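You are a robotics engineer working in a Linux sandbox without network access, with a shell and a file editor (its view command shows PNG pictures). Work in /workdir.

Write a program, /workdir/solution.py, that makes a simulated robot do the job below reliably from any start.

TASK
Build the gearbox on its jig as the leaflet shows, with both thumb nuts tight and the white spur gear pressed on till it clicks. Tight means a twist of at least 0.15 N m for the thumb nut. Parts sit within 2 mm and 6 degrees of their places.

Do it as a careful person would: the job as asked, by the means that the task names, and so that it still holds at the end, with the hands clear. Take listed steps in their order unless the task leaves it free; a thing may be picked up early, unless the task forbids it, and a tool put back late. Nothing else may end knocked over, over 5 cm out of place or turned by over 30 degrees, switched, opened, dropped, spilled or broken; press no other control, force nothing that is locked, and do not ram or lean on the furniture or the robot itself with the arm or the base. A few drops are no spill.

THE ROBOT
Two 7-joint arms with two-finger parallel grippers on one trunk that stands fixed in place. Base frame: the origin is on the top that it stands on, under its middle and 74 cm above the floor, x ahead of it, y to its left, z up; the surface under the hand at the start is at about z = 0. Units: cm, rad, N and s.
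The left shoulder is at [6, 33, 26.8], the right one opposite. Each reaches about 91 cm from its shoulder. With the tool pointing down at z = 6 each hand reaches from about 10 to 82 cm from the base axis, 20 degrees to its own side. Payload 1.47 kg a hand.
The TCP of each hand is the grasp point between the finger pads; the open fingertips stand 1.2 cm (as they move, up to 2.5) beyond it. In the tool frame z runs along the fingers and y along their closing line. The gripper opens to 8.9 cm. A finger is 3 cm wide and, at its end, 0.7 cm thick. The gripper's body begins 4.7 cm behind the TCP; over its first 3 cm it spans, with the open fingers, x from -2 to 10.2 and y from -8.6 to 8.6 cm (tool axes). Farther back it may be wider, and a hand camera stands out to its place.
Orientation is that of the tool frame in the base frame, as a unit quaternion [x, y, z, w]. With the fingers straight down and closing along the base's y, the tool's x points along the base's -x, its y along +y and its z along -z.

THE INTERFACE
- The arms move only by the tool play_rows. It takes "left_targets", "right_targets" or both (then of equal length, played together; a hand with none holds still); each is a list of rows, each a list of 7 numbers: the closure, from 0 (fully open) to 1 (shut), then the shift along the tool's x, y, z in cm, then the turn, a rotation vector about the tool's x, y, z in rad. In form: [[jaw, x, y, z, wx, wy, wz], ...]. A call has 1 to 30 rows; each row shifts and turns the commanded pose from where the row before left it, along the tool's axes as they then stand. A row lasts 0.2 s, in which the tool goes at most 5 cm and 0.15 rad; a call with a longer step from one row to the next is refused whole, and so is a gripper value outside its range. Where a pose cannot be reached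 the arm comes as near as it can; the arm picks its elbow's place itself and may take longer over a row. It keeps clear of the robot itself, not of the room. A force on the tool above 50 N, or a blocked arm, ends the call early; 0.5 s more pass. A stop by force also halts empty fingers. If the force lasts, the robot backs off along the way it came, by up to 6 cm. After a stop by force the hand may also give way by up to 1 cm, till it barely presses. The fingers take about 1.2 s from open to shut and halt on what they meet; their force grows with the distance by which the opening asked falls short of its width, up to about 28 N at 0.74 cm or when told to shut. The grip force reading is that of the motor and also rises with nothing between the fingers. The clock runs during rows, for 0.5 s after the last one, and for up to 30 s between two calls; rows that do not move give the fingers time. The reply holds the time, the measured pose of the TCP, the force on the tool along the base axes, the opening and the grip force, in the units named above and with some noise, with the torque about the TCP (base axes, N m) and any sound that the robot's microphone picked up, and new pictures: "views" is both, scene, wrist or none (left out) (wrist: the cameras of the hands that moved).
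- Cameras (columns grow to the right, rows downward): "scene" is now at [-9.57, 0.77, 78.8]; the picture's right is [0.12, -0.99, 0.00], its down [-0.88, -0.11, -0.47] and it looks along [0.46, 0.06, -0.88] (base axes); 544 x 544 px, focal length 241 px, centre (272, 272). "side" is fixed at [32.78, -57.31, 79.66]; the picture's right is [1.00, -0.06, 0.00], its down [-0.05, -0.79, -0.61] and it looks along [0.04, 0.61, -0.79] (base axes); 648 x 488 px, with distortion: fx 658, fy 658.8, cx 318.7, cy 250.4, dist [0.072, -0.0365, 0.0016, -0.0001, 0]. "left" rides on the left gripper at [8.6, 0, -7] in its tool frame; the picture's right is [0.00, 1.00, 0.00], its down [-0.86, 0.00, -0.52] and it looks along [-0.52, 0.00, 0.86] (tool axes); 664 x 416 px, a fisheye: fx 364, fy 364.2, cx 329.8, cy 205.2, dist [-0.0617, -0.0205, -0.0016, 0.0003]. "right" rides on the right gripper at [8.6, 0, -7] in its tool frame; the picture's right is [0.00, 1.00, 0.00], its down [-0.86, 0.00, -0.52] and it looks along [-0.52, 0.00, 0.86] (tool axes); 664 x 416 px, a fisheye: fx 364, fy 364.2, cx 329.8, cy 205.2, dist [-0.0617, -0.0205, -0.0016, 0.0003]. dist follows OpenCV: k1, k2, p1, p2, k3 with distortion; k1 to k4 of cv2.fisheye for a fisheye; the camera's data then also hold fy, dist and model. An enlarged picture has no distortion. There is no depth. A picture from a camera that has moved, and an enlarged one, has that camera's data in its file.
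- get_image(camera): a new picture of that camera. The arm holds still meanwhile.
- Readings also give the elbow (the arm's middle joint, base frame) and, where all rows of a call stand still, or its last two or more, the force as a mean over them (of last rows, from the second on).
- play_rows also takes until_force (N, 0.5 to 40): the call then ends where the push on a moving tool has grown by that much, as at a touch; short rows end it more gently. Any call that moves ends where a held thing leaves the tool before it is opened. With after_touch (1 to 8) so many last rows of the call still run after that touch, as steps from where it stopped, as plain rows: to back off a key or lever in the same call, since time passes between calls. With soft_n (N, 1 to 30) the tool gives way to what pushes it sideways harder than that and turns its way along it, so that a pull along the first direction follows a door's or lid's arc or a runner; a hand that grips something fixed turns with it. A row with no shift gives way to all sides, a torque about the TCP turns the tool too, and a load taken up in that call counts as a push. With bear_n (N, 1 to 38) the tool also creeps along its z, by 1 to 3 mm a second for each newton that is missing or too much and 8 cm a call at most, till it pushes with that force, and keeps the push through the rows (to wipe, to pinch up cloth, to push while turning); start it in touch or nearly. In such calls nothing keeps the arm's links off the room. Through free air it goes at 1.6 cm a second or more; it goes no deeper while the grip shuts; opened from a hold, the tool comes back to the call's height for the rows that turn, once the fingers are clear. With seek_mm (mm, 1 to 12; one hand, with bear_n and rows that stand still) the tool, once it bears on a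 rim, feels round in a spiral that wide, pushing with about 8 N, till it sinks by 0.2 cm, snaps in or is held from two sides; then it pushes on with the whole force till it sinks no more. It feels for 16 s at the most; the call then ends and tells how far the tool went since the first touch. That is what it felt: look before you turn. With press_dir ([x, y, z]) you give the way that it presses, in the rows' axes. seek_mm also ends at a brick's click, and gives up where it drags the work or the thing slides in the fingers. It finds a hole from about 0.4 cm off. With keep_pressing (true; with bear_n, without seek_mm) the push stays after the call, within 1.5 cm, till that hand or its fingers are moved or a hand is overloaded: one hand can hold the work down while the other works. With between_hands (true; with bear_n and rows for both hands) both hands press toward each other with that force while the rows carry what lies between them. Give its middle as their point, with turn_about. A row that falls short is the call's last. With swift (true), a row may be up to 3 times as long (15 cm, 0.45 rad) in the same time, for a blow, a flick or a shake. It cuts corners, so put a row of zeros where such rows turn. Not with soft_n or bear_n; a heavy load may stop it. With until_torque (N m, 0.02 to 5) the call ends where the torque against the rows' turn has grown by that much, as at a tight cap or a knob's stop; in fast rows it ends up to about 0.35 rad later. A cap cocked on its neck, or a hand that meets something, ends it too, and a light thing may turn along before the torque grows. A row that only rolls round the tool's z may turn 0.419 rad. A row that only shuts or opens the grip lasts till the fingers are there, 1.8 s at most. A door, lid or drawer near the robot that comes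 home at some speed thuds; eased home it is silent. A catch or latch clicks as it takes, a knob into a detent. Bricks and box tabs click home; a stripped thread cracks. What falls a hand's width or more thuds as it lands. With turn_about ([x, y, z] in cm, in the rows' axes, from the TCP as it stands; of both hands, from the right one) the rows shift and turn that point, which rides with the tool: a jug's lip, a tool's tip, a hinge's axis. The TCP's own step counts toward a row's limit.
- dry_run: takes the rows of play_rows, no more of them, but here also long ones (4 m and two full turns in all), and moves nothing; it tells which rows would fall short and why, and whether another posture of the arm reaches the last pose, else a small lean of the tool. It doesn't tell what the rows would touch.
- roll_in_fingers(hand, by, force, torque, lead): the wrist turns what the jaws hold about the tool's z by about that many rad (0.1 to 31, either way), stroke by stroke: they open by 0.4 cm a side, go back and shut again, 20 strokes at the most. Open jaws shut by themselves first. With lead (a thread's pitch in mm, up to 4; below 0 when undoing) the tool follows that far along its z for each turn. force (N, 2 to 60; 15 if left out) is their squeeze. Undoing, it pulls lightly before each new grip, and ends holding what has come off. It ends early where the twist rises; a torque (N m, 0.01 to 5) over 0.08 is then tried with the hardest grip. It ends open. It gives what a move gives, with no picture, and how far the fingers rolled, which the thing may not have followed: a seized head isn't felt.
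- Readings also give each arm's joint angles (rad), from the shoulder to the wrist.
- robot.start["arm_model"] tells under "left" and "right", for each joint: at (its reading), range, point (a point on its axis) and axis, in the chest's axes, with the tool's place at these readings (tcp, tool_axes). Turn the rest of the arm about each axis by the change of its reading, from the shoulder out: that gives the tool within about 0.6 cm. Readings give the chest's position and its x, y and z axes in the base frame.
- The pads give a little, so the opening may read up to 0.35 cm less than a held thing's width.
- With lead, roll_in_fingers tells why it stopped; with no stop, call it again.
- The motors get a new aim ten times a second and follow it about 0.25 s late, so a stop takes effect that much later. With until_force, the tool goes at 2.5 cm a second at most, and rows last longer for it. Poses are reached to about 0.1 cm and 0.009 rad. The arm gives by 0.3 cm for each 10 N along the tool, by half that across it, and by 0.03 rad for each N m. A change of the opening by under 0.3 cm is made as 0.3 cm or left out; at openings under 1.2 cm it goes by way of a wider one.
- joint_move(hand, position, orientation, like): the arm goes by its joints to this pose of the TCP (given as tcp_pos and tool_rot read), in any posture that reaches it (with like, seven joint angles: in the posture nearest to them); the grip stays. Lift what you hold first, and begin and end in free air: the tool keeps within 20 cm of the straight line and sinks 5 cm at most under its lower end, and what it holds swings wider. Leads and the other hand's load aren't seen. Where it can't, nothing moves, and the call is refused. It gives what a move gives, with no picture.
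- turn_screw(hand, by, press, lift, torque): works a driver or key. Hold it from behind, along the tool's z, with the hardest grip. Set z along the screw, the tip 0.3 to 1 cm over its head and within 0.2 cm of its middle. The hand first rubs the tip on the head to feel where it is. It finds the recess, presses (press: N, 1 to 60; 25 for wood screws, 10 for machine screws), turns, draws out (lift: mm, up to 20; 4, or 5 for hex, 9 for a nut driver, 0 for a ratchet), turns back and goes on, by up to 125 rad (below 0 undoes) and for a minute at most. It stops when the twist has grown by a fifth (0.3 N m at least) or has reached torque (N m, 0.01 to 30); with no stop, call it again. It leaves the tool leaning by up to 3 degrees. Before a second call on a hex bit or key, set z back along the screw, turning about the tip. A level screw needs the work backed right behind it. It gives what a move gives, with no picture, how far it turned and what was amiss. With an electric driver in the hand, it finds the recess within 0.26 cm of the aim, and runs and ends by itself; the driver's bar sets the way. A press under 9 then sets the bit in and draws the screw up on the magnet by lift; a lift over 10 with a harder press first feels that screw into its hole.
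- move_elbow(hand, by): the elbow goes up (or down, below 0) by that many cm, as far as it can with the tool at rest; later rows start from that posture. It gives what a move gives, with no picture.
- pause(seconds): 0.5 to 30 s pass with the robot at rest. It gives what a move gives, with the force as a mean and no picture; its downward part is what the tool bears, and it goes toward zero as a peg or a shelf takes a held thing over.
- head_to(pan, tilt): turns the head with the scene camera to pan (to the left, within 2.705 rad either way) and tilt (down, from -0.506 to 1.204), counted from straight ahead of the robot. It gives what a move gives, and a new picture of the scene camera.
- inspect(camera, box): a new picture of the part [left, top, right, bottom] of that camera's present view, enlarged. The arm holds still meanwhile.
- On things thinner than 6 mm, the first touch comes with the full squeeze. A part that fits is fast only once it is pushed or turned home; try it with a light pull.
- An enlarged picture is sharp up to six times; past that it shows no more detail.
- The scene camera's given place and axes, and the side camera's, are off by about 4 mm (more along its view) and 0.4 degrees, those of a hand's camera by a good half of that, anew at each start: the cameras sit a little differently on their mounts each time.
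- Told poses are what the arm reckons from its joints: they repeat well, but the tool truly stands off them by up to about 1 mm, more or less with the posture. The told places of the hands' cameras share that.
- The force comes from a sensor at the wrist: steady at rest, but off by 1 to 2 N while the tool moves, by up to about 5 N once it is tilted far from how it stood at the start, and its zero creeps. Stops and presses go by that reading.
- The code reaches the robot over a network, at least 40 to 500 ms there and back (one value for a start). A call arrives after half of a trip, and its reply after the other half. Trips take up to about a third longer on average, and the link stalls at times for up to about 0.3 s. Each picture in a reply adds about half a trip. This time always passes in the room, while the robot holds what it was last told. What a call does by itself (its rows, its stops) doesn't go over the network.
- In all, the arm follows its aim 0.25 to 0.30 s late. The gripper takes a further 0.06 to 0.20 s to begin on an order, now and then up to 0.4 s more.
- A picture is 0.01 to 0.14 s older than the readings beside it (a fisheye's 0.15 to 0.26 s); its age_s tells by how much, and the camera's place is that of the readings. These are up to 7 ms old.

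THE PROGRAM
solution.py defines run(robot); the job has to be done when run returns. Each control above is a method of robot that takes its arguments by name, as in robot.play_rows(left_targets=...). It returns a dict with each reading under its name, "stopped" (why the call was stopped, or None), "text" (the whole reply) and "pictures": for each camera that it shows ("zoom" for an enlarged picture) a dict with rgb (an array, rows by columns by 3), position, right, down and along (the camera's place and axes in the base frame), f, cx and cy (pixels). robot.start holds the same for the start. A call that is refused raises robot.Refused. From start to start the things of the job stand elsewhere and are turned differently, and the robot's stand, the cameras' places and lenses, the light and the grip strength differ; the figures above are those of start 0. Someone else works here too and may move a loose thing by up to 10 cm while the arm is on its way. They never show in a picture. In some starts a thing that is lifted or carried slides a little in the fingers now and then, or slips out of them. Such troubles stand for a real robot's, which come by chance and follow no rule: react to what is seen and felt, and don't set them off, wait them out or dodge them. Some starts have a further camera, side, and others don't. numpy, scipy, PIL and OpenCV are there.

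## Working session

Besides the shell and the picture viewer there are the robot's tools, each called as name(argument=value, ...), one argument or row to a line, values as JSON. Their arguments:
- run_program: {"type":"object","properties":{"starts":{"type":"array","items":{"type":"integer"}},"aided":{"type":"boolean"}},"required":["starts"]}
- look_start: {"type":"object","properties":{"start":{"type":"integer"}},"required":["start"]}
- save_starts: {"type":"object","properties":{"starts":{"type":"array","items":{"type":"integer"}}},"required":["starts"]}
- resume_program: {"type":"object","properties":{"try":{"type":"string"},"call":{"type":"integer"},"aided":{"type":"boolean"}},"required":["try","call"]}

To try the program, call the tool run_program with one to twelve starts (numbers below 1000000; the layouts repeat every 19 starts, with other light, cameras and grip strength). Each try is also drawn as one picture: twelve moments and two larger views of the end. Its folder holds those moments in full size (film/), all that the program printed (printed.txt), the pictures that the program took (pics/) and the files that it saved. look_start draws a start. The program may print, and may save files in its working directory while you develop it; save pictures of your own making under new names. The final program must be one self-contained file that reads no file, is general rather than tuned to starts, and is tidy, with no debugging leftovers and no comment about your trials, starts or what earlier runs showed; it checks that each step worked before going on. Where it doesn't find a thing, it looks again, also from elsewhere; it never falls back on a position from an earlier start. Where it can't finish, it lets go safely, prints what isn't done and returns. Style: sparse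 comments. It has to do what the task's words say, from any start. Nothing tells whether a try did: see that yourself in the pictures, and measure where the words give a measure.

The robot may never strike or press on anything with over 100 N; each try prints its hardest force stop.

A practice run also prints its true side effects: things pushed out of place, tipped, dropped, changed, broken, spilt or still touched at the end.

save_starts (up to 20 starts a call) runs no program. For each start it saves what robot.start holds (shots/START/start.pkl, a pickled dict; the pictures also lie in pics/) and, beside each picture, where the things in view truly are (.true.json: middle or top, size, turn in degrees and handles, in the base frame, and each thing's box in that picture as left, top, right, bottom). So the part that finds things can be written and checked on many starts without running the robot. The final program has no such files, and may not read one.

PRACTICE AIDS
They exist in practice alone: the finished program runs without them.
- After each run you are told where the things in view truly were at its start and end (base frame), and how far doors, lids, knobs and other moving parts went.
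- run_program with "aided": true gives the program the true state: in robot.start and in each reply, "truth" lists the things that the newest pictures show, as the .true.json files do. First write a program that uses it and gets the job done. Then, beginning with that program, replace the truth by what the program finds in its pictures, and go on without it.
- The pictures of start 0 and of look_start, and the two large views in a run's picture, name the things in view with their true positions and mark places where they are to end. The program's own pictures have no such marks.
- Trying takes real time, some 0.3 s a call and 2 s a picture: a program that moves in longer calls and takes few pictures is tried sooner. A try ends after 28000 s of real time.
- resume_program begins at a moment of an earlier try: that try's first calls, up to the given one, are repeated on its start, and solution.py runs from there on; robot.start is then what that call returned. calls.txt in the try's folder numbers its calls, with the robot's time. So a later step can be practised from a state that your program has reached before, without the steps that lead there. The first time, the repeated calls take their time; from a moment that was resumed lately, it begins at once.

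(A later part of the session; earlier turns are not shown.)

```bash
cd /workdir; cat src/i_job.py
```

```text
# ---------------------------------------------------------------- the job

STEPS = ([(BEARING, y, 2.4) for y in POCKETS]
         + [(OUTPUT, POCKETS[0], 2.5), (IDLER, POCKETS[1], 2.5), (INPUT, POCKETS[2], 2.5), (PLATE, 0.0, 5.4)]
         + [(BEARING, y, 5.8) for y in POCKETS] + [(NUT, y, 6.3) for y in POSTS] + [(SPUR, POCKETS[2], 6.6)])
NUT_TORQUE, NUT_LEAD = 0.2, 1.0


def describe(step):
    kind, y, z = step
    place = dict(zip(POCKETS + POSTS, ('output', 'idler', 'input', 'right', 'left')))[y]
    return '%s %s bearing' % ('lower' if z < 4 else 'upper', place) if kind is BEARING else (place + ' ') * (kind is NUT) + kind.name


class Job:
    def __init__(self, robot):
        self.robot, self.bench = robot, Bench()
        self.arms = [Arm(robot, side, self.bench) for side in ('left', 'right')]
        self.arms[0].other, self.arms[1].other = self.arms[::-1]
        self.arm = None
        self.scene_error = np.zeros(3)
        self.failed = []

    # ---- getting to know the bench

    def stow(self):
        """Lifts both arms out of the way without their going any farther out than they are."""
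        middles, radii = (np.concatenate(v) for v in zip(*(a.kin.body(q, a.hand()) for a in self.arms for q in (a.q, a.parked))))
        ends = (middles + radii[:, None]).max(0) + 1.4
        self.bench.room = [wall(ends * Y, -Y), wall(ends * X, -X), block([80, 0, 0], [55, 200, min(a.p[2] for a in self.arms) - 3.5])]
        for arm in sorted(self.arms, key=lambda a: -abs(a.p[1])):
            arm.park()
            arm.stowed = True

    def scene(self, box=None):
        reply = self.robot.get_image(camera='scene') if box is None else self.robot.inspect(camera='scene', box=box)
        view = View(next(iter(reply['pictures'].values())))
        view.eye += self.scene_error
        middles, radii = (np.concatenate(v) for v in zip(*(a.balls() for a in self.arms)))
        view.blockers = middles, radii - 0.5
        return view

    def find_jig(self):
        for pan in (None, 0.0, 0.6, -0.6):
            if pan is not None:
                self.robot.head_to(pan=pan, tilt=1.1)
            wide = self.scene()
            found = scout(JIG, overhead([wide], [0, -70], [75, 70], 4), MAST)
            if found and found[0].score > 0.62:
                jig = found[0].shifted(found[0].p[2] / (found[0].middle - wide.eye)[2] * (wide.eye - found[0].middle))
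                self.bench.set_out(jig)
                self.find_leaflets(wide)
                return
        raise Trouble('the jig was not found')

    def find_leaflets(self, wide):
        """The gearbox's leaflet stands behind the jig, and that of the next job to its right."""
        self.bench.leaflets = []
        for y in (0, -64):
            start = Thing(LEAFLET, self.bench.jig.p * [1, 1, 0] + [22, y, 0])
            leaflet = climb(start, [wide], [3, 7, 0, 0, 0, 0.08], [2.5, 2.5, 2, 1.5, 1.2, 1, 0.8, 0.6, 0.5, 0.5], tries=400)
            self.bench.leaflets += [leaflet.shifted(-X)] if leaflet.score > 0.4 else [start.shifted([-5, s, 0]) for s in (-10, 10)]

    def use(self, arm):
        """Makes an arm the working one. The first time, it learns its camera's place by turning it over the jig."""
        arm.other.park()
        self.arm = arm
        if arm.jig is not None:
            return arm
        jig, bench = self.bench.jig, self.bench
        arm.grip(FULL_OPENING)
        options = [(0.3 * k, jig.p + (12 + 4 * k) * Z + 3 * k * unit((jig.p - arm.kin.shoulder) * [1, 1, 0]), facing(a), ())
                   for k in range(3) for a in np.arange(8) * PI / 4]
        q = arm.choose(options, arm.hand())[1]
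        if q is None:
            raise Trouble('the %s arm cannot get over the jig' % arm.side)
        views = []
        for roll in np.array([-2.3, -0.77, 0.77, 2.3]) * (1 if arm.q[6] < 0 else -1):
            turned = np.r_[q[:6], roll]
            if arm.clearance(turned[None], arm.hand(), bench.solids())[0] > 0:
                arm.travel(turned)
                views.append(arm.look(jig.p + 2.9 * Z, 9.5))
        ways = [refine(jig.shifted(0, a * Z), views, NOTHING, [0.5, 0.5, 0, 0, 0, 0.03]) for a in (0, PI)]
        jig = settle(max(ways, key=lambda t: t.score), views, [1, 1, 0, 0.003, 0.003, 0.1],
                     reaches=(0.4, 0.25, 0.15, 0.1, 0.07, 0.05, 0.04, 0.04), calibrate=arm)
        if jig.score < 0.25:
            raise Trouble('the %s camera does not make out the jig' % arm.side)
        arm.jig = jig
        if arm.other.jig is None:
            bench.jig = jig
        return arm

    def survey(self, any_way_up=True):
        """Looks the whole work area over with the head camera, in enlarged pieces."""
        bench = self.bench
        for arm in self.arms:
            arm.park()
        wide = self.scene()
        self.find_leaflets(wide)
        low, high = bench.spots.min(0), bench.spots.max(0)
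        size, views = (high - low) / 3, [wide]
        for i, j in np.ndindex(3, 3):
            corners = low + size * (np.array([[0, 0, 0], [0, 1, 0], [1, 0, 0], [1, 1, 0]]) + [i, j, 0])
            uv = wide.project(corners)
            box = np.r_[np.clip(uv.min(0) - 3, 0, wide.size - 40), np.clip(uv.max(0) + 3, 40, wide.size)]
            views.append(self.scene([int(b) for b in box]))
        seen = refine(bench.jig, [overhead(views, bench.jig.p - 16, bench.jig.p + 16, 16)], NOTHING, [0.5, 0.5, 0, 0, 0, 0])
        if not bench.built:
            self.scene_error += bench.jig.p - seen.p
            for view in views:
                view.eye += bench.jig.p - seen.p
        bench.unseen[:] = True
        bench.absorb(overhead(views, low, high, 16), any_way_up)

    def by_nearness(self, point):
        return sorted(self.arms, key=lambda a: abs(norm((a.kin.shoulder - point)[:2]) - 40) + 12 * (a is not self.arm))

    def view_of(self, point, half, reach=19.0, arms=None, unlike=()):
        """A picture of a place by a hand camera, or None if neither can be brought there."""
        for arm in arms or self.by_nearness(point):
            if arm.vantage(point, reach, unlike)[1] is not None:
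                self.use(arm).travel(arm.vantage(point, reach, unlike)[1])
                return arm.look(point, half)
        return None

    def glance(self, point, any_way_up=True):
        view = self.view_of(point, 15, 29)
        if view is not None:
            self.bench.absorb(overhead([view], point - 17, point + 17, 16), any_way_up)

    def sweep(self, kinds, any_way_up=True):
        """Looks with the hand cameras where the head camera did not see, as long as one of the kinds is missing."""
        bench = self.bench
        while bench.unseen.any() and set(kinds) & set(bench.missing()):
            spots = bench.spots[bench.unseen]
            likely = np.exp(-norm(spots - bench.jig.p) / 15)
            point = spots[((norm(spots[:, None] - spots) < 9) @ likely).argmax()]
            self.glance(point, any_way_up)
            bench.unseen &= norm(bench.spots - point) > 4.5

    def find(self, kind):
        """A lead to a loose part, looked for ever more thoroughly."""
        bench = self.bench

        def uncover():
            for spur in bench.leads[SPUR][:kind is not SPUR]:
                self.set_aside(spur)
                self.survey()

        def everywhere():
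            bench.unseen[:] = True
            self.sweep([kind])

        for search in (None, self.survey, lambda: self.sweep([kind]), uncover, everywhere):
            if search:
                search()
            leads = [t for t in bench.leads[kind] if t.score > SURELY[kind]]
            if leads:
                return max(leads, key=lambda t: min(t.score, SURELY[kind] + 0.25) - 0.002 * norm(t.p - bench.jig.p))
            if search == self.survey and kind not in (NUT, BEARING):
                for lead in bench.leads[kind][:2]:
                    thing = self.examine(lead)
                    if thing:
                        return thing
        for lead in bench.leads[kind][:6]:
            thing = self.examine(lead)
            if thing:
                return thing
        raise Trouble('no loose %s was found' % kind.name)

    def examine(self, lead, arms=None):
        """The part as a hand camera finds it near a lead, or None."""
        bench, kind = self.bench, lead.kind
        eyes = []
        for _ in range(2):
            view = self.view_of(lead.middle, kind.size + 2.3, 19 if kind.round else 23, arms, eyes)
            if view is None:
                break
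            eyes.append(view.eye)
            cover = np.r_[MAST, solids_of([bench.jig] + bench.built)]
            thing = locate(lead, view, 2.2, (0, bench.support(lead.middle, 3)), cover)
            if thing.score > CLOSE[kind] and all(t.kind is not kind or norm(t.middle - thing.middle) > 1 for t in bench.built):
                bench.forget(lead)
                self.last_view = view
                return bench.remember(thing)
            if thing.score < CLOSE[kind] - 0.15:
                break
        bench.forget(lead)
        if lead.score < SURELY[kind] + 0.1:
            bench.mistaken.append(lead)
        return None

    # ---- taking parts

    def seat(self, arm, step):
        kind, y, z = step
        jig = arm.jig or self.bench.jig
        return Thing(kind, jig.p + jig.R @ [0, y, z], jig.R)

    def best_grasp(self, thing, step, seen_from=None):
        """The arm to take a part with, its posture above it and the grasp."""
        best = np.inf, None, None, None
        for arm in self.by_nearness(thing.middle):
            extra = 0.4 * (arm is not self.arm) + 0.2 * (arm.jig is None)
            if extra + 0.8 < best[0]:
                seat = step and self.seat(arm, step)
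                cost, q, grasp = plan_grasp(arm, thing, seat, self.failed, seen_from)
                if q is not None and grasp.direct:
                    cost += 0.5 * min(plan_seating(arm, thing.relative(grasp.p, grasp.R), 0, seat, q)[0], 8)
                if cost + extra < best[0]:
                    best = cost + extra, arm, q, grasp
        return best[1:]

    def take(self, lead, step):
        """Picks up the part at a lead and lifts it into free air."""
        bench, kind = self.bench, lead.kind
        thing = self.examine(lead, [a for a in self.best_grasp(lead, step)[:1] if a])
        if thing is None:
            self.glance(lead.middle)
            raise Trouble('the %s is not where it was' % kind.name)
        for other in bench.lying_on(thing) if step else ():
            self.set_aside(other)
            return self.take(thing, step)
        views = [self.last_view]
        for _ in range(3):
            arm, q, grasp = self.best_grasp(thing, step, views[0].eye if len(views) == 1 else None)
            if arm is None:
                raise Stuck('the %s cannot be grasped where it lies' % kind.name)
            self.use(arm).grip(grasp.opening)
            arm.travel(q)
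            views.append(arm.look(thing.middle, kind.size + 1.5))
            cover = np.r_[MAST, solids_of([bench.jig] + bench.built)]
            seen = sharpen(thing, [views[0], views[-1]], cover).levelled()
            if seen.score < CLOSE[kind] - 0.08:
                raise Trouble('the %s is no longer there' % kind.name)
            swing = rot(np.cross(thing.axis, seen.axis)) if kind.round else seen.R @ thing.R.T
            grasp = Grasp(grasp.hold, grasp.opening, grasp.direct, seen.middle + swing @ (grasp.p - thing.middle), swing @ grasp.R)
            bench.forget(thing)
            thing = bench.remember(seen)
            if norm(rotvec(swing)) < 0.25 and grasp.room(kind, bench.clutter(thing.middle, kind.size + 14, thing)) > -0.05:
                return self.close_on(arm, thing, grasp)
        raise Trouble('no steady view of the %s' % kind.name)

    def close_on(self, arm, thing, grasp):
        kind, high, high_R = thing.kind, arm.aim.copy(), arm.aim_R.copy()
        radius, height, _ = HOLDS[kind][grasp.hold]
        rows = arm.rows_to([(grasp.near, 0.5), (grasp.p, 0.15)], grasp.R)
        touched = arm.play(rows, until_force=4.5)['stopped']
        if not touched or norm(arm.p - grasp.p) < 0.15:
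            arm.grip(0)
            if abs(arm.opening - 2 * radius + 0.1) < 0.3:
                arm.held, arm.hold = centred(thing.relative(arm.p, arm.R), height), grasp.hold
                self.bench.forget(thing)
                out = thing.axis if tilt_of(thing.axis) < 0.8 and kind is INPUT else Z
                rows = arm.rows_to([(arm.aim + out, 0.2), (arm.aim + out + 2 * Z, 0.5)], arm.aim_R)
                if not arm.play(rows, until_force=12)['stopped']:
                    arm.line(above(arm, arm.hand(), arm.aim, arm.aim_R), step=1.5)
                    return arm
                arm.line(grasp.p, step=0.3, until_force=5)
                arm.held = None
            arm.grip(grasp.opening)
        self.failed.append(grasp)
        arm.line(grasp.near, step=1)
        arm.line(high, high_R)
        self.glance(thing.middle)
        raise Trouble('the grasp of the %s failed' % kind.name)

    def check_hold(self, arm, half=None):
        """Sees how the part sits in the fingers. Returns the picture."""
        thing = arm.held.carried(arm.p, arm.R)
        view = arm.look(thing.middle, half or thing.kind.size + 1)
        for wide in (1, 3):
            spread = np.array([0.15 * wide, 0.02, 0.15 * wide, 0.02, 0.08 * wide, 0.02])
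            seen = refine(thing, [view], NOTHING, spread, arm.R)
            seen = rated(settle(seen, [view], spread * 1.5, NOTHING, arm.R), view, NOTHING)
            if seen.score > 0.55:
                break
        if seen.score > 0.35:
            arm.held = seen.relative(arm.p, arm.R)
        return view

    def put_down(self, arm):
        """Sets the held part on a bare place, as nearly upright as the grasp allows."""
        self.check_hold(arm)
        held, hand = arm.held, arm.hand()
        _, p, R = settings(held, arm.hold) or (0, (held.kind.depth(arm.R @ held.R) * Z - arm.R @ held.middle), arm.R)
        turns = rot(np.arange(12)[:, None] * PI / 6 * Z)
        options = []
        for n, spot in enumerate(self.bench.free_spots(arm.p)):
            clutter = self.bench.clutter(spot, 25)
            for low, axes in zip(spot + turns @ p, turns @ R):
                if spare(hand, low + 0.5 * Z, axes, clutter) > 0.3:
                    options.append((0.1 * n, above(arm, hand, low, axes), axes, [(low, axes)]))
        _, q, option = arm.choose(options, hand)
        if q is None:
            raise Trouble('no place to put the %s down' % held.kind.name)
        arm.travel(q)
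        (low, R), high = option[3][0], option[1]
        arm.play(arm.rows_to([(low + 1.2 * Z, 0.5), (low - 0.4 * Z, 0.1)], R), until_force=3)
        self.bench.remember(held.carried(arm.p, arm.R))
        arm.release()
        arm.line(arm.aim - 2.5 * R[:, 2], step=0.7)
        arm.line(above(arm, arm.hand(), arm.aim, R))

    def set_aside(self, lead):
        self.put_down(self.take(lead, None))

    # ---- putting parts in

    def assembly(self, arm, view):
        """Fits the gearbox as built so far to a picture, to make up for how the arm stands."""
        parts = [Thing(JIG, np.zeros(3))] + [Thing(kind, [0, y, z]) for kind, y, z in STEPS[:len(self.bench.built)]]
        edges = [np.c_[t.kind.edges[:, :3] + t.p, t.kind.edges[:, 3:]] for t in parts if t.kind in (JIG, PLATE, BEARING)]
        whole = Thing(Kind('gearbox', [t.solids() for t in parts], edges, [JIG.paint], []), arm.jig.p, arm.jig.R)
        cover = solids_of([arm.held.carried(arm.p, arm.R)] if arm.held else [])
        seen = settle(whole, [view], [0.06, 0.06, 0.02, 0, 0, 0.003], cover, reaches=(0.12, 0.08, 0.05))
        return Thing(JIG, seen.p, seen.R) if seen.score > 0.3 else arm.jig

    def line_up(self, arm, step, offset):
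        """The tool pose that puts the held part on its seat, from a picture of both."""
        kind, y, z = step
        view = self.check_hold(arm, kind.size + (2.5 if kind.round else 0.5))
        jig = self.assembly(arm, view)
        now = arm.R @ arm.held.R
        if kind.round:
            R = frame(jig.axis, now[:, 0]) @ arm.held.R.T
        else:
            R = frame(jig.axis, jig.R[:, 0] * np.sign(now[:, 0] @ jig.R[:, 0])) @ arm.held.R.T
        return jig.p + jig.R @ [offset[0], y + offset[1], z] - R @ arm.held.p, R

    def insert(self, arm, step):
        """Brings the held part down on its seat. False if it cannot go in the way it is held."""
        kind, y, z = step
        clear = max(ENTRY[kind], (7.7 if y > 0 else 6.7) - z if kind is BEARING and z > 4 else 0)
        for n, offset in enumerate(0.12 * np.array([[0, 0], [0, 0], [1, 0], [-1, 0], [0, 1], [0, -1], [1, 1], [-1, -1]])):
            if n == 0:
                self.check_hold(arm)
                _, q, option = plan_seating(arm, arm.held, arm.hold, self.seat(arm, step), slack=0.14)
                if q is None:
                    return False
                arm.travel(q)
                p, R = option[3][0]
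                high = option[1]
            if n == 0 and high[2] > p[2] + clear + 1.5:
                arm.line(p + (clear + 1.2) * Z, R, step=0.5, until_force=5)
            p, R = self.line_up(arm, step, offset)
            if spare(hand_balls(arm.opening), p + (LET_GO[kind] + 0.17) * Z, R, self.bench.solids()) < 0 or \
                    kind is SPUR and tilt_of(-R[:, 2]) > 0.2:
                arm.line(high, step=1)
                return False
            arm.line(p + (clear + 0.6) * Z, R, step=0.4, until_force=5)
            arm.line(p - 0.15 * Z, R, step=0.1, until_force=3.5)
            enough = p[2] + LET_GO[kind] + (0.16 if kind is BEARING else 0.22)
            if arm.p[2] > enough:
                arm.jiggle(arm.held, 0.12 if kind.round else 0.01)
            if arm.p[2] < enough:
                return True
            arm.line(p + (clear + 1.2) * Z, R, step=0.4)
        arm.line(high, step=1)
        return False

    def press_bearing(self, arm, step):
        """Pushes a released bearing home with the fingertips, one each side of its bore."""
        seat = self.seat(arm, step).p
        R = frame(-Z, arm.R[:, 0])
        top = seat + (BEARING.height + fingertip(1.2)) * Z
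        arm.line(arm.aim + 1.5 * Z, step=0.7)
        arm.line(top + 1.0 * Z, R, step=0.5, until_force=5)
        arm.grip(1.25)
        arm.line(top - 0.3 * Z, step=0.1, until_force=5)
        if arm.p[2] > top[2] + 0.12:
            arm.bear(14)
        return arm.p[2] < top[2] + 0.14

    def press_spur(self, arm):
        for force in (20, 28, 36):
            if any(word in arm.bear(force)['text'].partition('heard')[2] for word in ('snap', 'click')):
                return True
        return False

    def tighten(self, arm, step):
        """Runs a released nut down its stud and tightens it."""
        seat, hand = self.seat(arm, step).p, hand_balls(3.0)
        low = seat + (fingertip(2) + 0.85) * Z
        arm.grip(3.0)
        arm.line(above(arm, hand, arm.aim, arm.aim_R), step=1)
        options = [(0, above(arm, hand, low, facing(a)), facing(a), [(low, facing(a + turn)) for turn in (0, 0.8, 0, -0.8)])
                   for a in np.arange(12) * PI / 6]
        _, q, option = arm.choose(options, hand)
        if q is None:
            raise Trouble('no room to turn the nut')
        arm.travel(q)
        jig = self.assembly(arm, arm.look(seat, 6))
        low = jig.p + jig.R @ [0, step[1], low[2] - seat[2] + step[2]]
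        if arm.line(low, step=0.25, until_force=4.5)['stopped']:
            return False
        for _ in range(6):
            reply = arm.roll(25, NUT_TORQUE, NUT_LEAD)
            if reply['stopped']:
                return 'torque asked' in reply['stopped'] and arm.p[2] < low[2] - 0.35
        return False

    def in_place(self, arm, step):
        """Looks whether a part sits on its seat."""
        kind, y, z = step
        view = arm.look(self.seat(arm, step).middle, kind.size + (2.5 if kind.round else 0.5))
        jig = self.assembly(arm, view)
        seat, cover = Thing(kind, jig.p + jig.R @ [0, y, z], jig.R), solids_of([jig] + self.bench.built)
        seen = refine(seat, [view], cover, [0.05, 0.05, 0.1] + [0.04 if kind.round else 0.01] * 3)
        seen = rated(settle(seen, [view], [0.04, 0.04, 0.3, 0.1, 0.1, 0.1], cover), view, cover)
        return seen.score > 0.4 and norm(seen.p - seat.p) < 0.25 and seen.axis @ seat.axis > np.cos(0.1)

    def mount(self, step):
        kind = step[0]
        arm = self.take(self.find(kind), step)
        if not self.insert(arm, step):
            self.put_down(arm)
            raise Trouble('the %s had to be set down' % kind.name)
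        done = kind is not SPUR or self.press_spur(arm)
        arm.release()
        if kind is BEARING:
            done = self.press_bearing(arm, step)
        if kind is NUT:
            done = self.tighten(arm, step)
        arm.line(arm.aim + 1.5 * Z, step=0.5)
        arm.line(above(arm, arm.hand(), arm.aim, arm.aim_R, 12.5 - arm.aim[2] + 3 * (step[2] > 4)))
        if not (self.in_place(arm, step) and done):
            raise Trouble('the %s is not in its place' % kind.name)
        self.bench.built.append(self.seat(arm, step))

    def recover(self):
        """Empties the hands and brings them into free air."""
        for arm in self.arms[:0] + [self.arm] * (self.arm is not None):
            if arm.held is not None and arm.opening > 0.3:
                arm.line(above(arm, arm.hand(), arm.aim, arm.aim_R), step=1)
                self.put_down(arm)
            arm.held = None
            arm.line(above(arm, arm.hand(), arm.aim, arm.aim_R), step=1)

    def build(self):
        self.stow()
        self.find_jig()
        self.use(self.by_nearness(self.bench.jig.p)[0])
        self.survey(any_way_up=False)
        self.sweep([PLATE, BEARING], any_way_up=False)
        for step in STEPS:
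            for attempt in range(7):
                try:
                    self.mount(step)
                    break
                except (Trouble, self.robot.Refused) as trouble:
                    print('%s: %s' % (describe(step), trouble))
                    self.recover()
            else:
                raise Trouble('gave up on the ' + describe(step))


def run(robot):
    job = Job(robot)
    try:
        job.build()
    except (Trouble, robot.Refused) as trouble:
        print('Stopped: %s. Not done: %s.' % (trouble, ', '.join(describe(s) for s in STEPS[len(job.bench.built):])))
    try:
        job.recover()
        for arm in job.arms:
            arm.park()
    except (Trouble, robot.Refused) as trouble:
        print('The arms stay where they are: %s.' % trouble)
```

```bash
cd /workdir; cat src/g_bench.py src/h_plan.py
```

```text
# ---------------------------------------------------------------- what is on the bench

KIT = {BLOCK: 1, BOARD: 1, PLATE: 1, IDLER: 1, OUTPUT: 1, SPUR: 1, BEARING: 6, NUT: 2, INPUT: 1}
# Scores from which a thing counts as possibly and as surely seen from afar, and as seen from close by.
MAYBE = {BLOCK: 1.0, BOARD: 1.0, PLATE: 0.7, IDLER: 0.3, OUTPUT: 0.25, SPUR: 0.6, BEARING: 0.6, NUT: 0.8, INPUT: 0.5}
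SURELY = {BLOCK: 0, BOARD: 0, PLATE: 1.0, IDLER: 0.55, OUTPUT: 0.5, SPUR: 0.78, BEARING: 0.95, NUT: 1.05, INPUT: 0.66}
CLOSE = {PLATE: 0.6, IDLER: 0.5, OUTPUT: 0.5, SPUR: 0.5, BEARING: 0.58, NUT: 0.66, INPUT: 0.5}
EXAMINED = 2.0


def solids_of(things):
    return np.vstack([NOTHING] + [t.solids() for t in things])


class Bench:
    def __init__(self):
        self.room, self.leaflets, self.jig, self.built = [], [], None, []
        self.leads = {kind: [] for kind in KIT}
        self.mistaken = []
        self.spots = self.unseen = None

    def fixed(self):
        return np.vstack([MAST, BENCH, *self.room, solids_of(self.leaflets), solids_of([self.jig] if self.jig else [])])

    def solids(self):
        return np.r_[HEAD, self.fixed(), solids_of(self.built)]

    def wanted(self, kind):
        return KIT[kind] - sum(t.kind is kind for t in self.built)

    def loose(self):
        return [t for kind, leads in self.leads.items() for t in leads[:self.wanted(kind)]]

    def missing(self):
        return [kind for kind, leads in self.leads.items()
                if SURELY[kind] and sum(t.score > SURELY[kind] for t in leads) < self.wanted(kind)]

    def clutter(self, near, reach, but=None):
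        """The solids within reach of a point."""
        solids = np.r_[self.solids(), solids_of(t for t in self.loose() if t is not but)]
        return solids[[distance(near, s[None]) < reach for s in solids]]

    def support(self, near, reach):
        """The highest place at which a thing may lie near a point."""
        tops = [t.solids()[:2, [2, 5]].sum(1).max() for t in [self.jig] + self.built
                if distance(near * [1, 1, 0] + Z, t.solids()) < reach + 5 * (t is not self.jig)]
        return max(tops + [1.5])

    def forget(self, lead):
        self.leads[lead.kind] = [t for t in self.leads[lead.kind] if t is not lead]

    def remember(self, thing):
        """Notes a thing seen from close by, in place of what was guessed of it."""
        known = thing.levelled().shifted(0)
        known.score = EXAMINED
        self.leads[thing.kind] = [known] + [t for t in self.leads[thing.kind] if norm(t.middle - thing.middle) > 1.9]
        return known

    def set_out(self, jig):
        """Marks out the work area: the jig is screwed to the bench, in a corner of the room."""
        self.jig = jig
        self.room = [wall(jig.p + 57.5 * Y, -Y), wall(jig.p + 44 * X, -X)]
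        spots = jig.p * [1, 1, 0] + [[x, y, 0.6] for x in np.arange(-32.0, 37, 2) for y in np.arange(-42.0, 43, 2)]
        self.spots = spots[distance(spots, np.r_[MAST, BASES]) > 0.8]
        self.unseen = np.ones(len(self.spots), bool)

    def rest(self, thing, eye):
        """Slides a thing along the line of sight to where it lies on what is there."""
        below = [self.jig] + self.built + [t for t in self.loose() if not t.kind.round and t.kind is not thing.kind]
        solids, ray = np.r_[BENCH, solids_of(below)], (eye - thing.middle) / (eye - thing.middle)[2]
        low = thing.shifted((thing.kind.depth(thing.R) - thing.middle[2]) * ray)
        balls = low.balls()
        for up in np.arange(0, 7 if thing.kind.round else 1.5, 0.1) if thing.kind not in (BLOCK, BOARD) else ():
            if (distance(balls[:, :3] + up * ray, solids) - balls[:, 3]).min() > -0.25:
                return low.shifted((up + 0.2 * (up > 0)) * ray)
        return low

    def absorb(self, view, any_way_up):
        """Renews the leads in all that an overhead picture shows."""
        cover = np.r_[MAST, solids_of(self.leaflets)]

        def shown(points):
            u, v = np.clip(view.project(points).astype(int), 0, view.size - 1).T
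            return view.sees(points, cover) & view.covered[v, u]

        def coincide(a, b, within):
            return norm(view.project(a.middle) - view.project(b.middle)) < within * view.scale(a.middle)

        for kind, old in self.leads.items():
            if not self.wanted(kind):
                self.leads[kind] = []
                continue
            known = [t for t in self.built + self.mistaken if t.kind is kind]
            known += [Thing(PLATE, self.jig.p + 2 * Z)] * (kind is PLATE)
            new = [self.rest(t.levelled(), view.eye) for t in scout(kind, view, cover, self.loose(), any_way_up)
                   if t.score > MAYBE[kind] and not any(coincide(t, k, 1.3) for k in known)]
            kept = [t for t in old if not shown(t.middle + 0.5 * kind.size * heading(np.arange(6.0))).all()
                    or t.score == EXAMINED and any(coincide(t, n, 0.5) for n in new)]
            self.leads[kind] = []
            for thing in sorted(kept + new, key=lambda t: -t.score):
                if not any(coincide(thing, t, 1.5) for t in self.leads[kind]):
                    self.leads[kind].append(thing)
        self.unseen &= ~shown(self.spots) & ~hidden(self.spots, np.array([0, self.jig.p[1], 80]), solids_of(self.leaflets))

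    def lying_on(self, thing):
        """Loose parts that would come along if the thing were lifted."""
        balls = thing.balls()
        swept = np.vstack([balls[:, :3] + up * Z for up in np.arange(0.5, 6, 0.5)])
        return [t for t in self.loose() if t is not thing and t.kind in CLOSE and t.score > SURELY[t.kind]
                and (distance(swept, t.solids()) - np.tile(balls[:, 3], 11)).min() < -0.1]

    def free_spots(self, near):
        """Bare places on the bench, the handiest first."""
        spots = self.spots[~self.unseen & (np.abs(self.spots - self.jig.p) < [20, 26, 9]).all(1)]
        room = distance(spots, np.r_[MAST, BASES, solids_of([self.jig] + self.leaflets + self.loose())])
        cost = 0.04 * norm(spots - near) - np.minimum(room, 7) + 0.4 * np.maximum(14 - distance(spots, np.r_[MAST, BASES]), 0)
        return spots[np.argsort(cost)[:12]] * [1, 1, 0]


# ---------------------------------------------------------------- planning grasps

# Where a part can be held: radius, height on its axis, and how far the fingertips reach past that point.
# It goes into the gearbox by the first hold; the second serves to turn it upright.
HOLDS = {BEARING: [(1.1, 0.5, 0.15)], NUT: [(0.98, 0.75, 0.45)], PLATE: [(2.2, 0.55, 0.3)],
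         OUTPUT: [(0.4, 3.6, 0.5), (2.69, 1.2, 0.5)], IDLER: [(0.4, 3.6, 0.5), (2.69, 2.2, 0.5)],
         INPUT: [(0.4, 4.1, 0.8), (1.19, 2.2, 0.5)], SPUR: [(0.85, 1.15, 0.4), (2.36, 0.3, 0.25)]}
# How far above its seat a part first meets the gearbox, and how far above it the fingers can let go.
ENTRY = {BEARING: 0.5, OUTPUT: 0.6, IDLER: 0.9, INPUT: 0.9, PLATE: 2.3, NUT: 1.2, SPUR: 1.1}
LET_GO = {BEARING: 0.24, OUTPUT: 0, IDLER: 0, INPUT: 0, PLATE: 0, NUT: 0.6, SPUR: 0.1}
OVER_GEARBOX = 9.4


def spare(balls, p, R, solids):
    """The room round some balls in the tool frame, for one tool pose or an array of them."""
    return (distance(balls[:, :3] @ R.swapaxes(-1, -2) + p[..., None, :], solids) - balls[:, 3]).min(-1)


def above(arm, hand, p, R, least=0.0):
    """The first place straight above a pose at which the hand counts as being in free air."""
    wide = hand + np.outer(np.maximum(1.0, 0.3 * hand[:, 3]) + 0.15, [0, 0, 0, 1])
    up = max(least, TRAVEL_HEIGHT + 0.2 - ((hand[:, :3] @ R.T + p)[:, 2] - hand[:, 3]).min()) + np.arange(0, 16.0)
    free = spare(wide, p + up[:, None] * Z, R, arm.world.solids()) > 0
    return p + up[free.argmax()] * Z


def spins(kind):
    return rot(np.arange(0, 2 * PI, PI / 12 if kind.round else PI)[:, None] * Z)


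def seatings(held, hold, seat, solids, slack=0.0):
    """Tool poses that put a held part on its seat with the hand clear, as (cost, p, R)."""
    kind, width = held.kind, 2 * HOLDS[held.kind][hold][0]
    if hold or tilt_of(-held.axis) > (0.14 if kind is SPUR else 0.9):
        return []
    R = seat.R @ spins(kind) @ held.R.T
    p = seat.p - R @ held.p
    balls = np.r_[hand_balls(width), hand_balls(width + 0.9)]
    room = spare(balls, p + (LET_GO[kind] + slack) * Z, R, solids)
    sideways = spare(balls, p + (LET_GO[kind] + 0.7) * Z, R, solids)
    return [(0.8 * max(0.5 - s, 0), *pose) for r, s, *pose in zip(room, sideways, p, R) if r > -0.04]


def plan_seating(arm, held, hold, seat, start=None, slack=0.0):
    hand = np.r_[hand_balls(2 * HOLDS[held.kind][hold][0]), held.balls()]
    options = [(cost, above(arm, hand, p, R, OVER_GEARBOX - seat.p[2]), R, [(p, R)])
               for cost, p, R in seatings(held, hold, seat, arm.world.solids(), slack)]
    return arm.choose(options, hand, start)


def settings(held, hold):
    """Attitudes in which a held part can be set down on the bench, as (cost, tool axes, tool place over the spot)."""
    kind, balls = held.kind, hand_balls(2 * HOLDS[held.kind][hold][0] + 0.4)
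    upright = held.R.T if kind not in (BEARING, NUT) or held.axis[2] < 0 else rot(PI * X) @ held.R.T
    for lean in np.arange(0, 2.7, 0.13):
        for sign in (1, -1):
            R = rot(sign * lean * upright[:, 1]) @ upright
            p = kind.depth(R @ held.R) * Z - R @ held.middle
            if R[2, 2] < -0.35 and spare(balls, p, R, BENCH) > 0.1:
                return lean, p, R
    return None


def grips(kind):
    """Ways to take a part, as (cost, hold, place along it, pitch, shift along the tool's x, reach, opening)."""
    for hold, (radius, _, reach) in enumerate(HOLDS[kind]):
        for along in (0,) if kind.round else (0, -1.8, 1.8, -3.6, 3.6):
            for pitch in np.array([0, 0.2, 0.4, 0.6, 0.8, 1.05, 1.3, 1.6, 1.9] if kind.round else [0, 0.2, 0.4]):
                for sign in (1, -1) if pitch else (1,):
                    for shift in (0, -0.8, 0.8) if kind.round else (0,):
                        for less in (0, 0.25) if reach > 0.35 else (0,):
                            for gap in (1.4, 0.7):
                                cost = (2 * hold + 0.1 * abs(along) + 1.2 * pitch + 0.45 * abs(shift) + 1.6 * less
                                        + 0.5 * (1.4 - gap))
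                                yield cost, hold, along, sign * pitch, shift, reach - less, 2 * radius + gap


class Grasp:
    def __init__(self, hold, opening, direct, p, R):
        self.hold, self.opening, self.direct, self.p, self.R = hold, opening, direct, p, R
        self.near = p - 2.5 * R[:, 2]

    def balls(self, kind):
        return np.r_[hand_balls(self.opening), hand_balls(2 * HOLDS[kind][self.hold][0] + 0.2)]

    def room(self, kind, solids):
        way = np.array([self.p, self.p - 1.2 * self.R[:, 2], self.near, self.near + 2 * Z, self.near + 5 * Z])
        return spare(self.balls(kind), way, self.R, solids).min()


def plan_grasp(arm, thing, seat, failed=(), seen_from=None):
    """The best grasp of a part that is to go on its seat, or without a seat to be set down, as (cost, posture, grasp)."""
    kind, bench = thing.kind, arm.world
    clutter = bench.clutter(thing.middle, kind.size + 14, thing)
    best, lying = (np.inf, None, None), Thing(kind, np.zeros(3))
    upright = thing.R @ spins(kind)
    for cost, hold, along, pitch, shift, reach, opening in sorted(grips(kind)):
        if cost + 0.3 > best[0]:
            break
        radius, height, _ = HOLDS[kind][hold]
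        tool = facing(np.array(0.0 if kind.round else PI / 2)) @ rot(pitch * Y)
        tcp = np.array([0, along, height]) + tool @ [shift, 0, reach - fingertip(2 * radius)]
        R, p = upright @ tool, thing.p + upright @ tcp
        balls = Grasp(hold, opening, False, tcp, tool).balls(kind)
        room = spare(balls, p, R, clutter)
        usable = (R[:, 2, 2] < -0.35) & (room > 0.04)
        if not usable.any() or spare(balls, tcp, tool, lying.solids()) < -0.02:
            continue
        held = lying.relative(tcp, tool)
        direct = seat is not None and bool(seatings(held, hold, seat, bench.solids()))
        if not direct:
            setting = settings(held, hold)
            if setting is None or setting[0] > max(tilt_of(thing.axis) - 0.4, 0.3):
                continue
            cost += 2.5 * (seat is not None) + 2 * setting[0]
        options, hand = [], hand_balls(opening)
        for k in np.nonzero(usable)[0] if cost + 0.3 < best[0] else ():
            grasp = Grasp(hold, opening, direct, p[k], R[k])
            sideways = Grasp(hold, opening, direct, p[k] + 0.6 * Z, R[k]).room(kind, clutter)
            extra = 0.7 * tilt_of(-R[k][:, 2]) ** 2 + 2.5 * max(0.7 - sideways, 0) + 2 * abs(R[k][2, 1]) ** 2
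            extra += sum(2 * np.exp(-norm(rotvec(f.R.T @ R[k])) ** 2 / 0.3) for f in failed if norm(f.p - p[k]) < 3)
            if grasp.room(kind, clutter) > 0.04 and cost + extra < best[0]:
                high = above(arm, hand, grasp.near, R[k])
                if seen_from is not None:
                    extra += max(0, 0.45 - norm(unit(high + R[k] @ CAMERA_PLACE - thing.middle) - unit(seen_from - thing.middle)))
                options.append((cost + extra, high, R[k], [(grasp.near, R[k]), (p[k], R[k])], grasp))
        total, q, option = arm.choose(options, hand)
        if total < best[0]:
            best = total, q, option[4]
    return best
```

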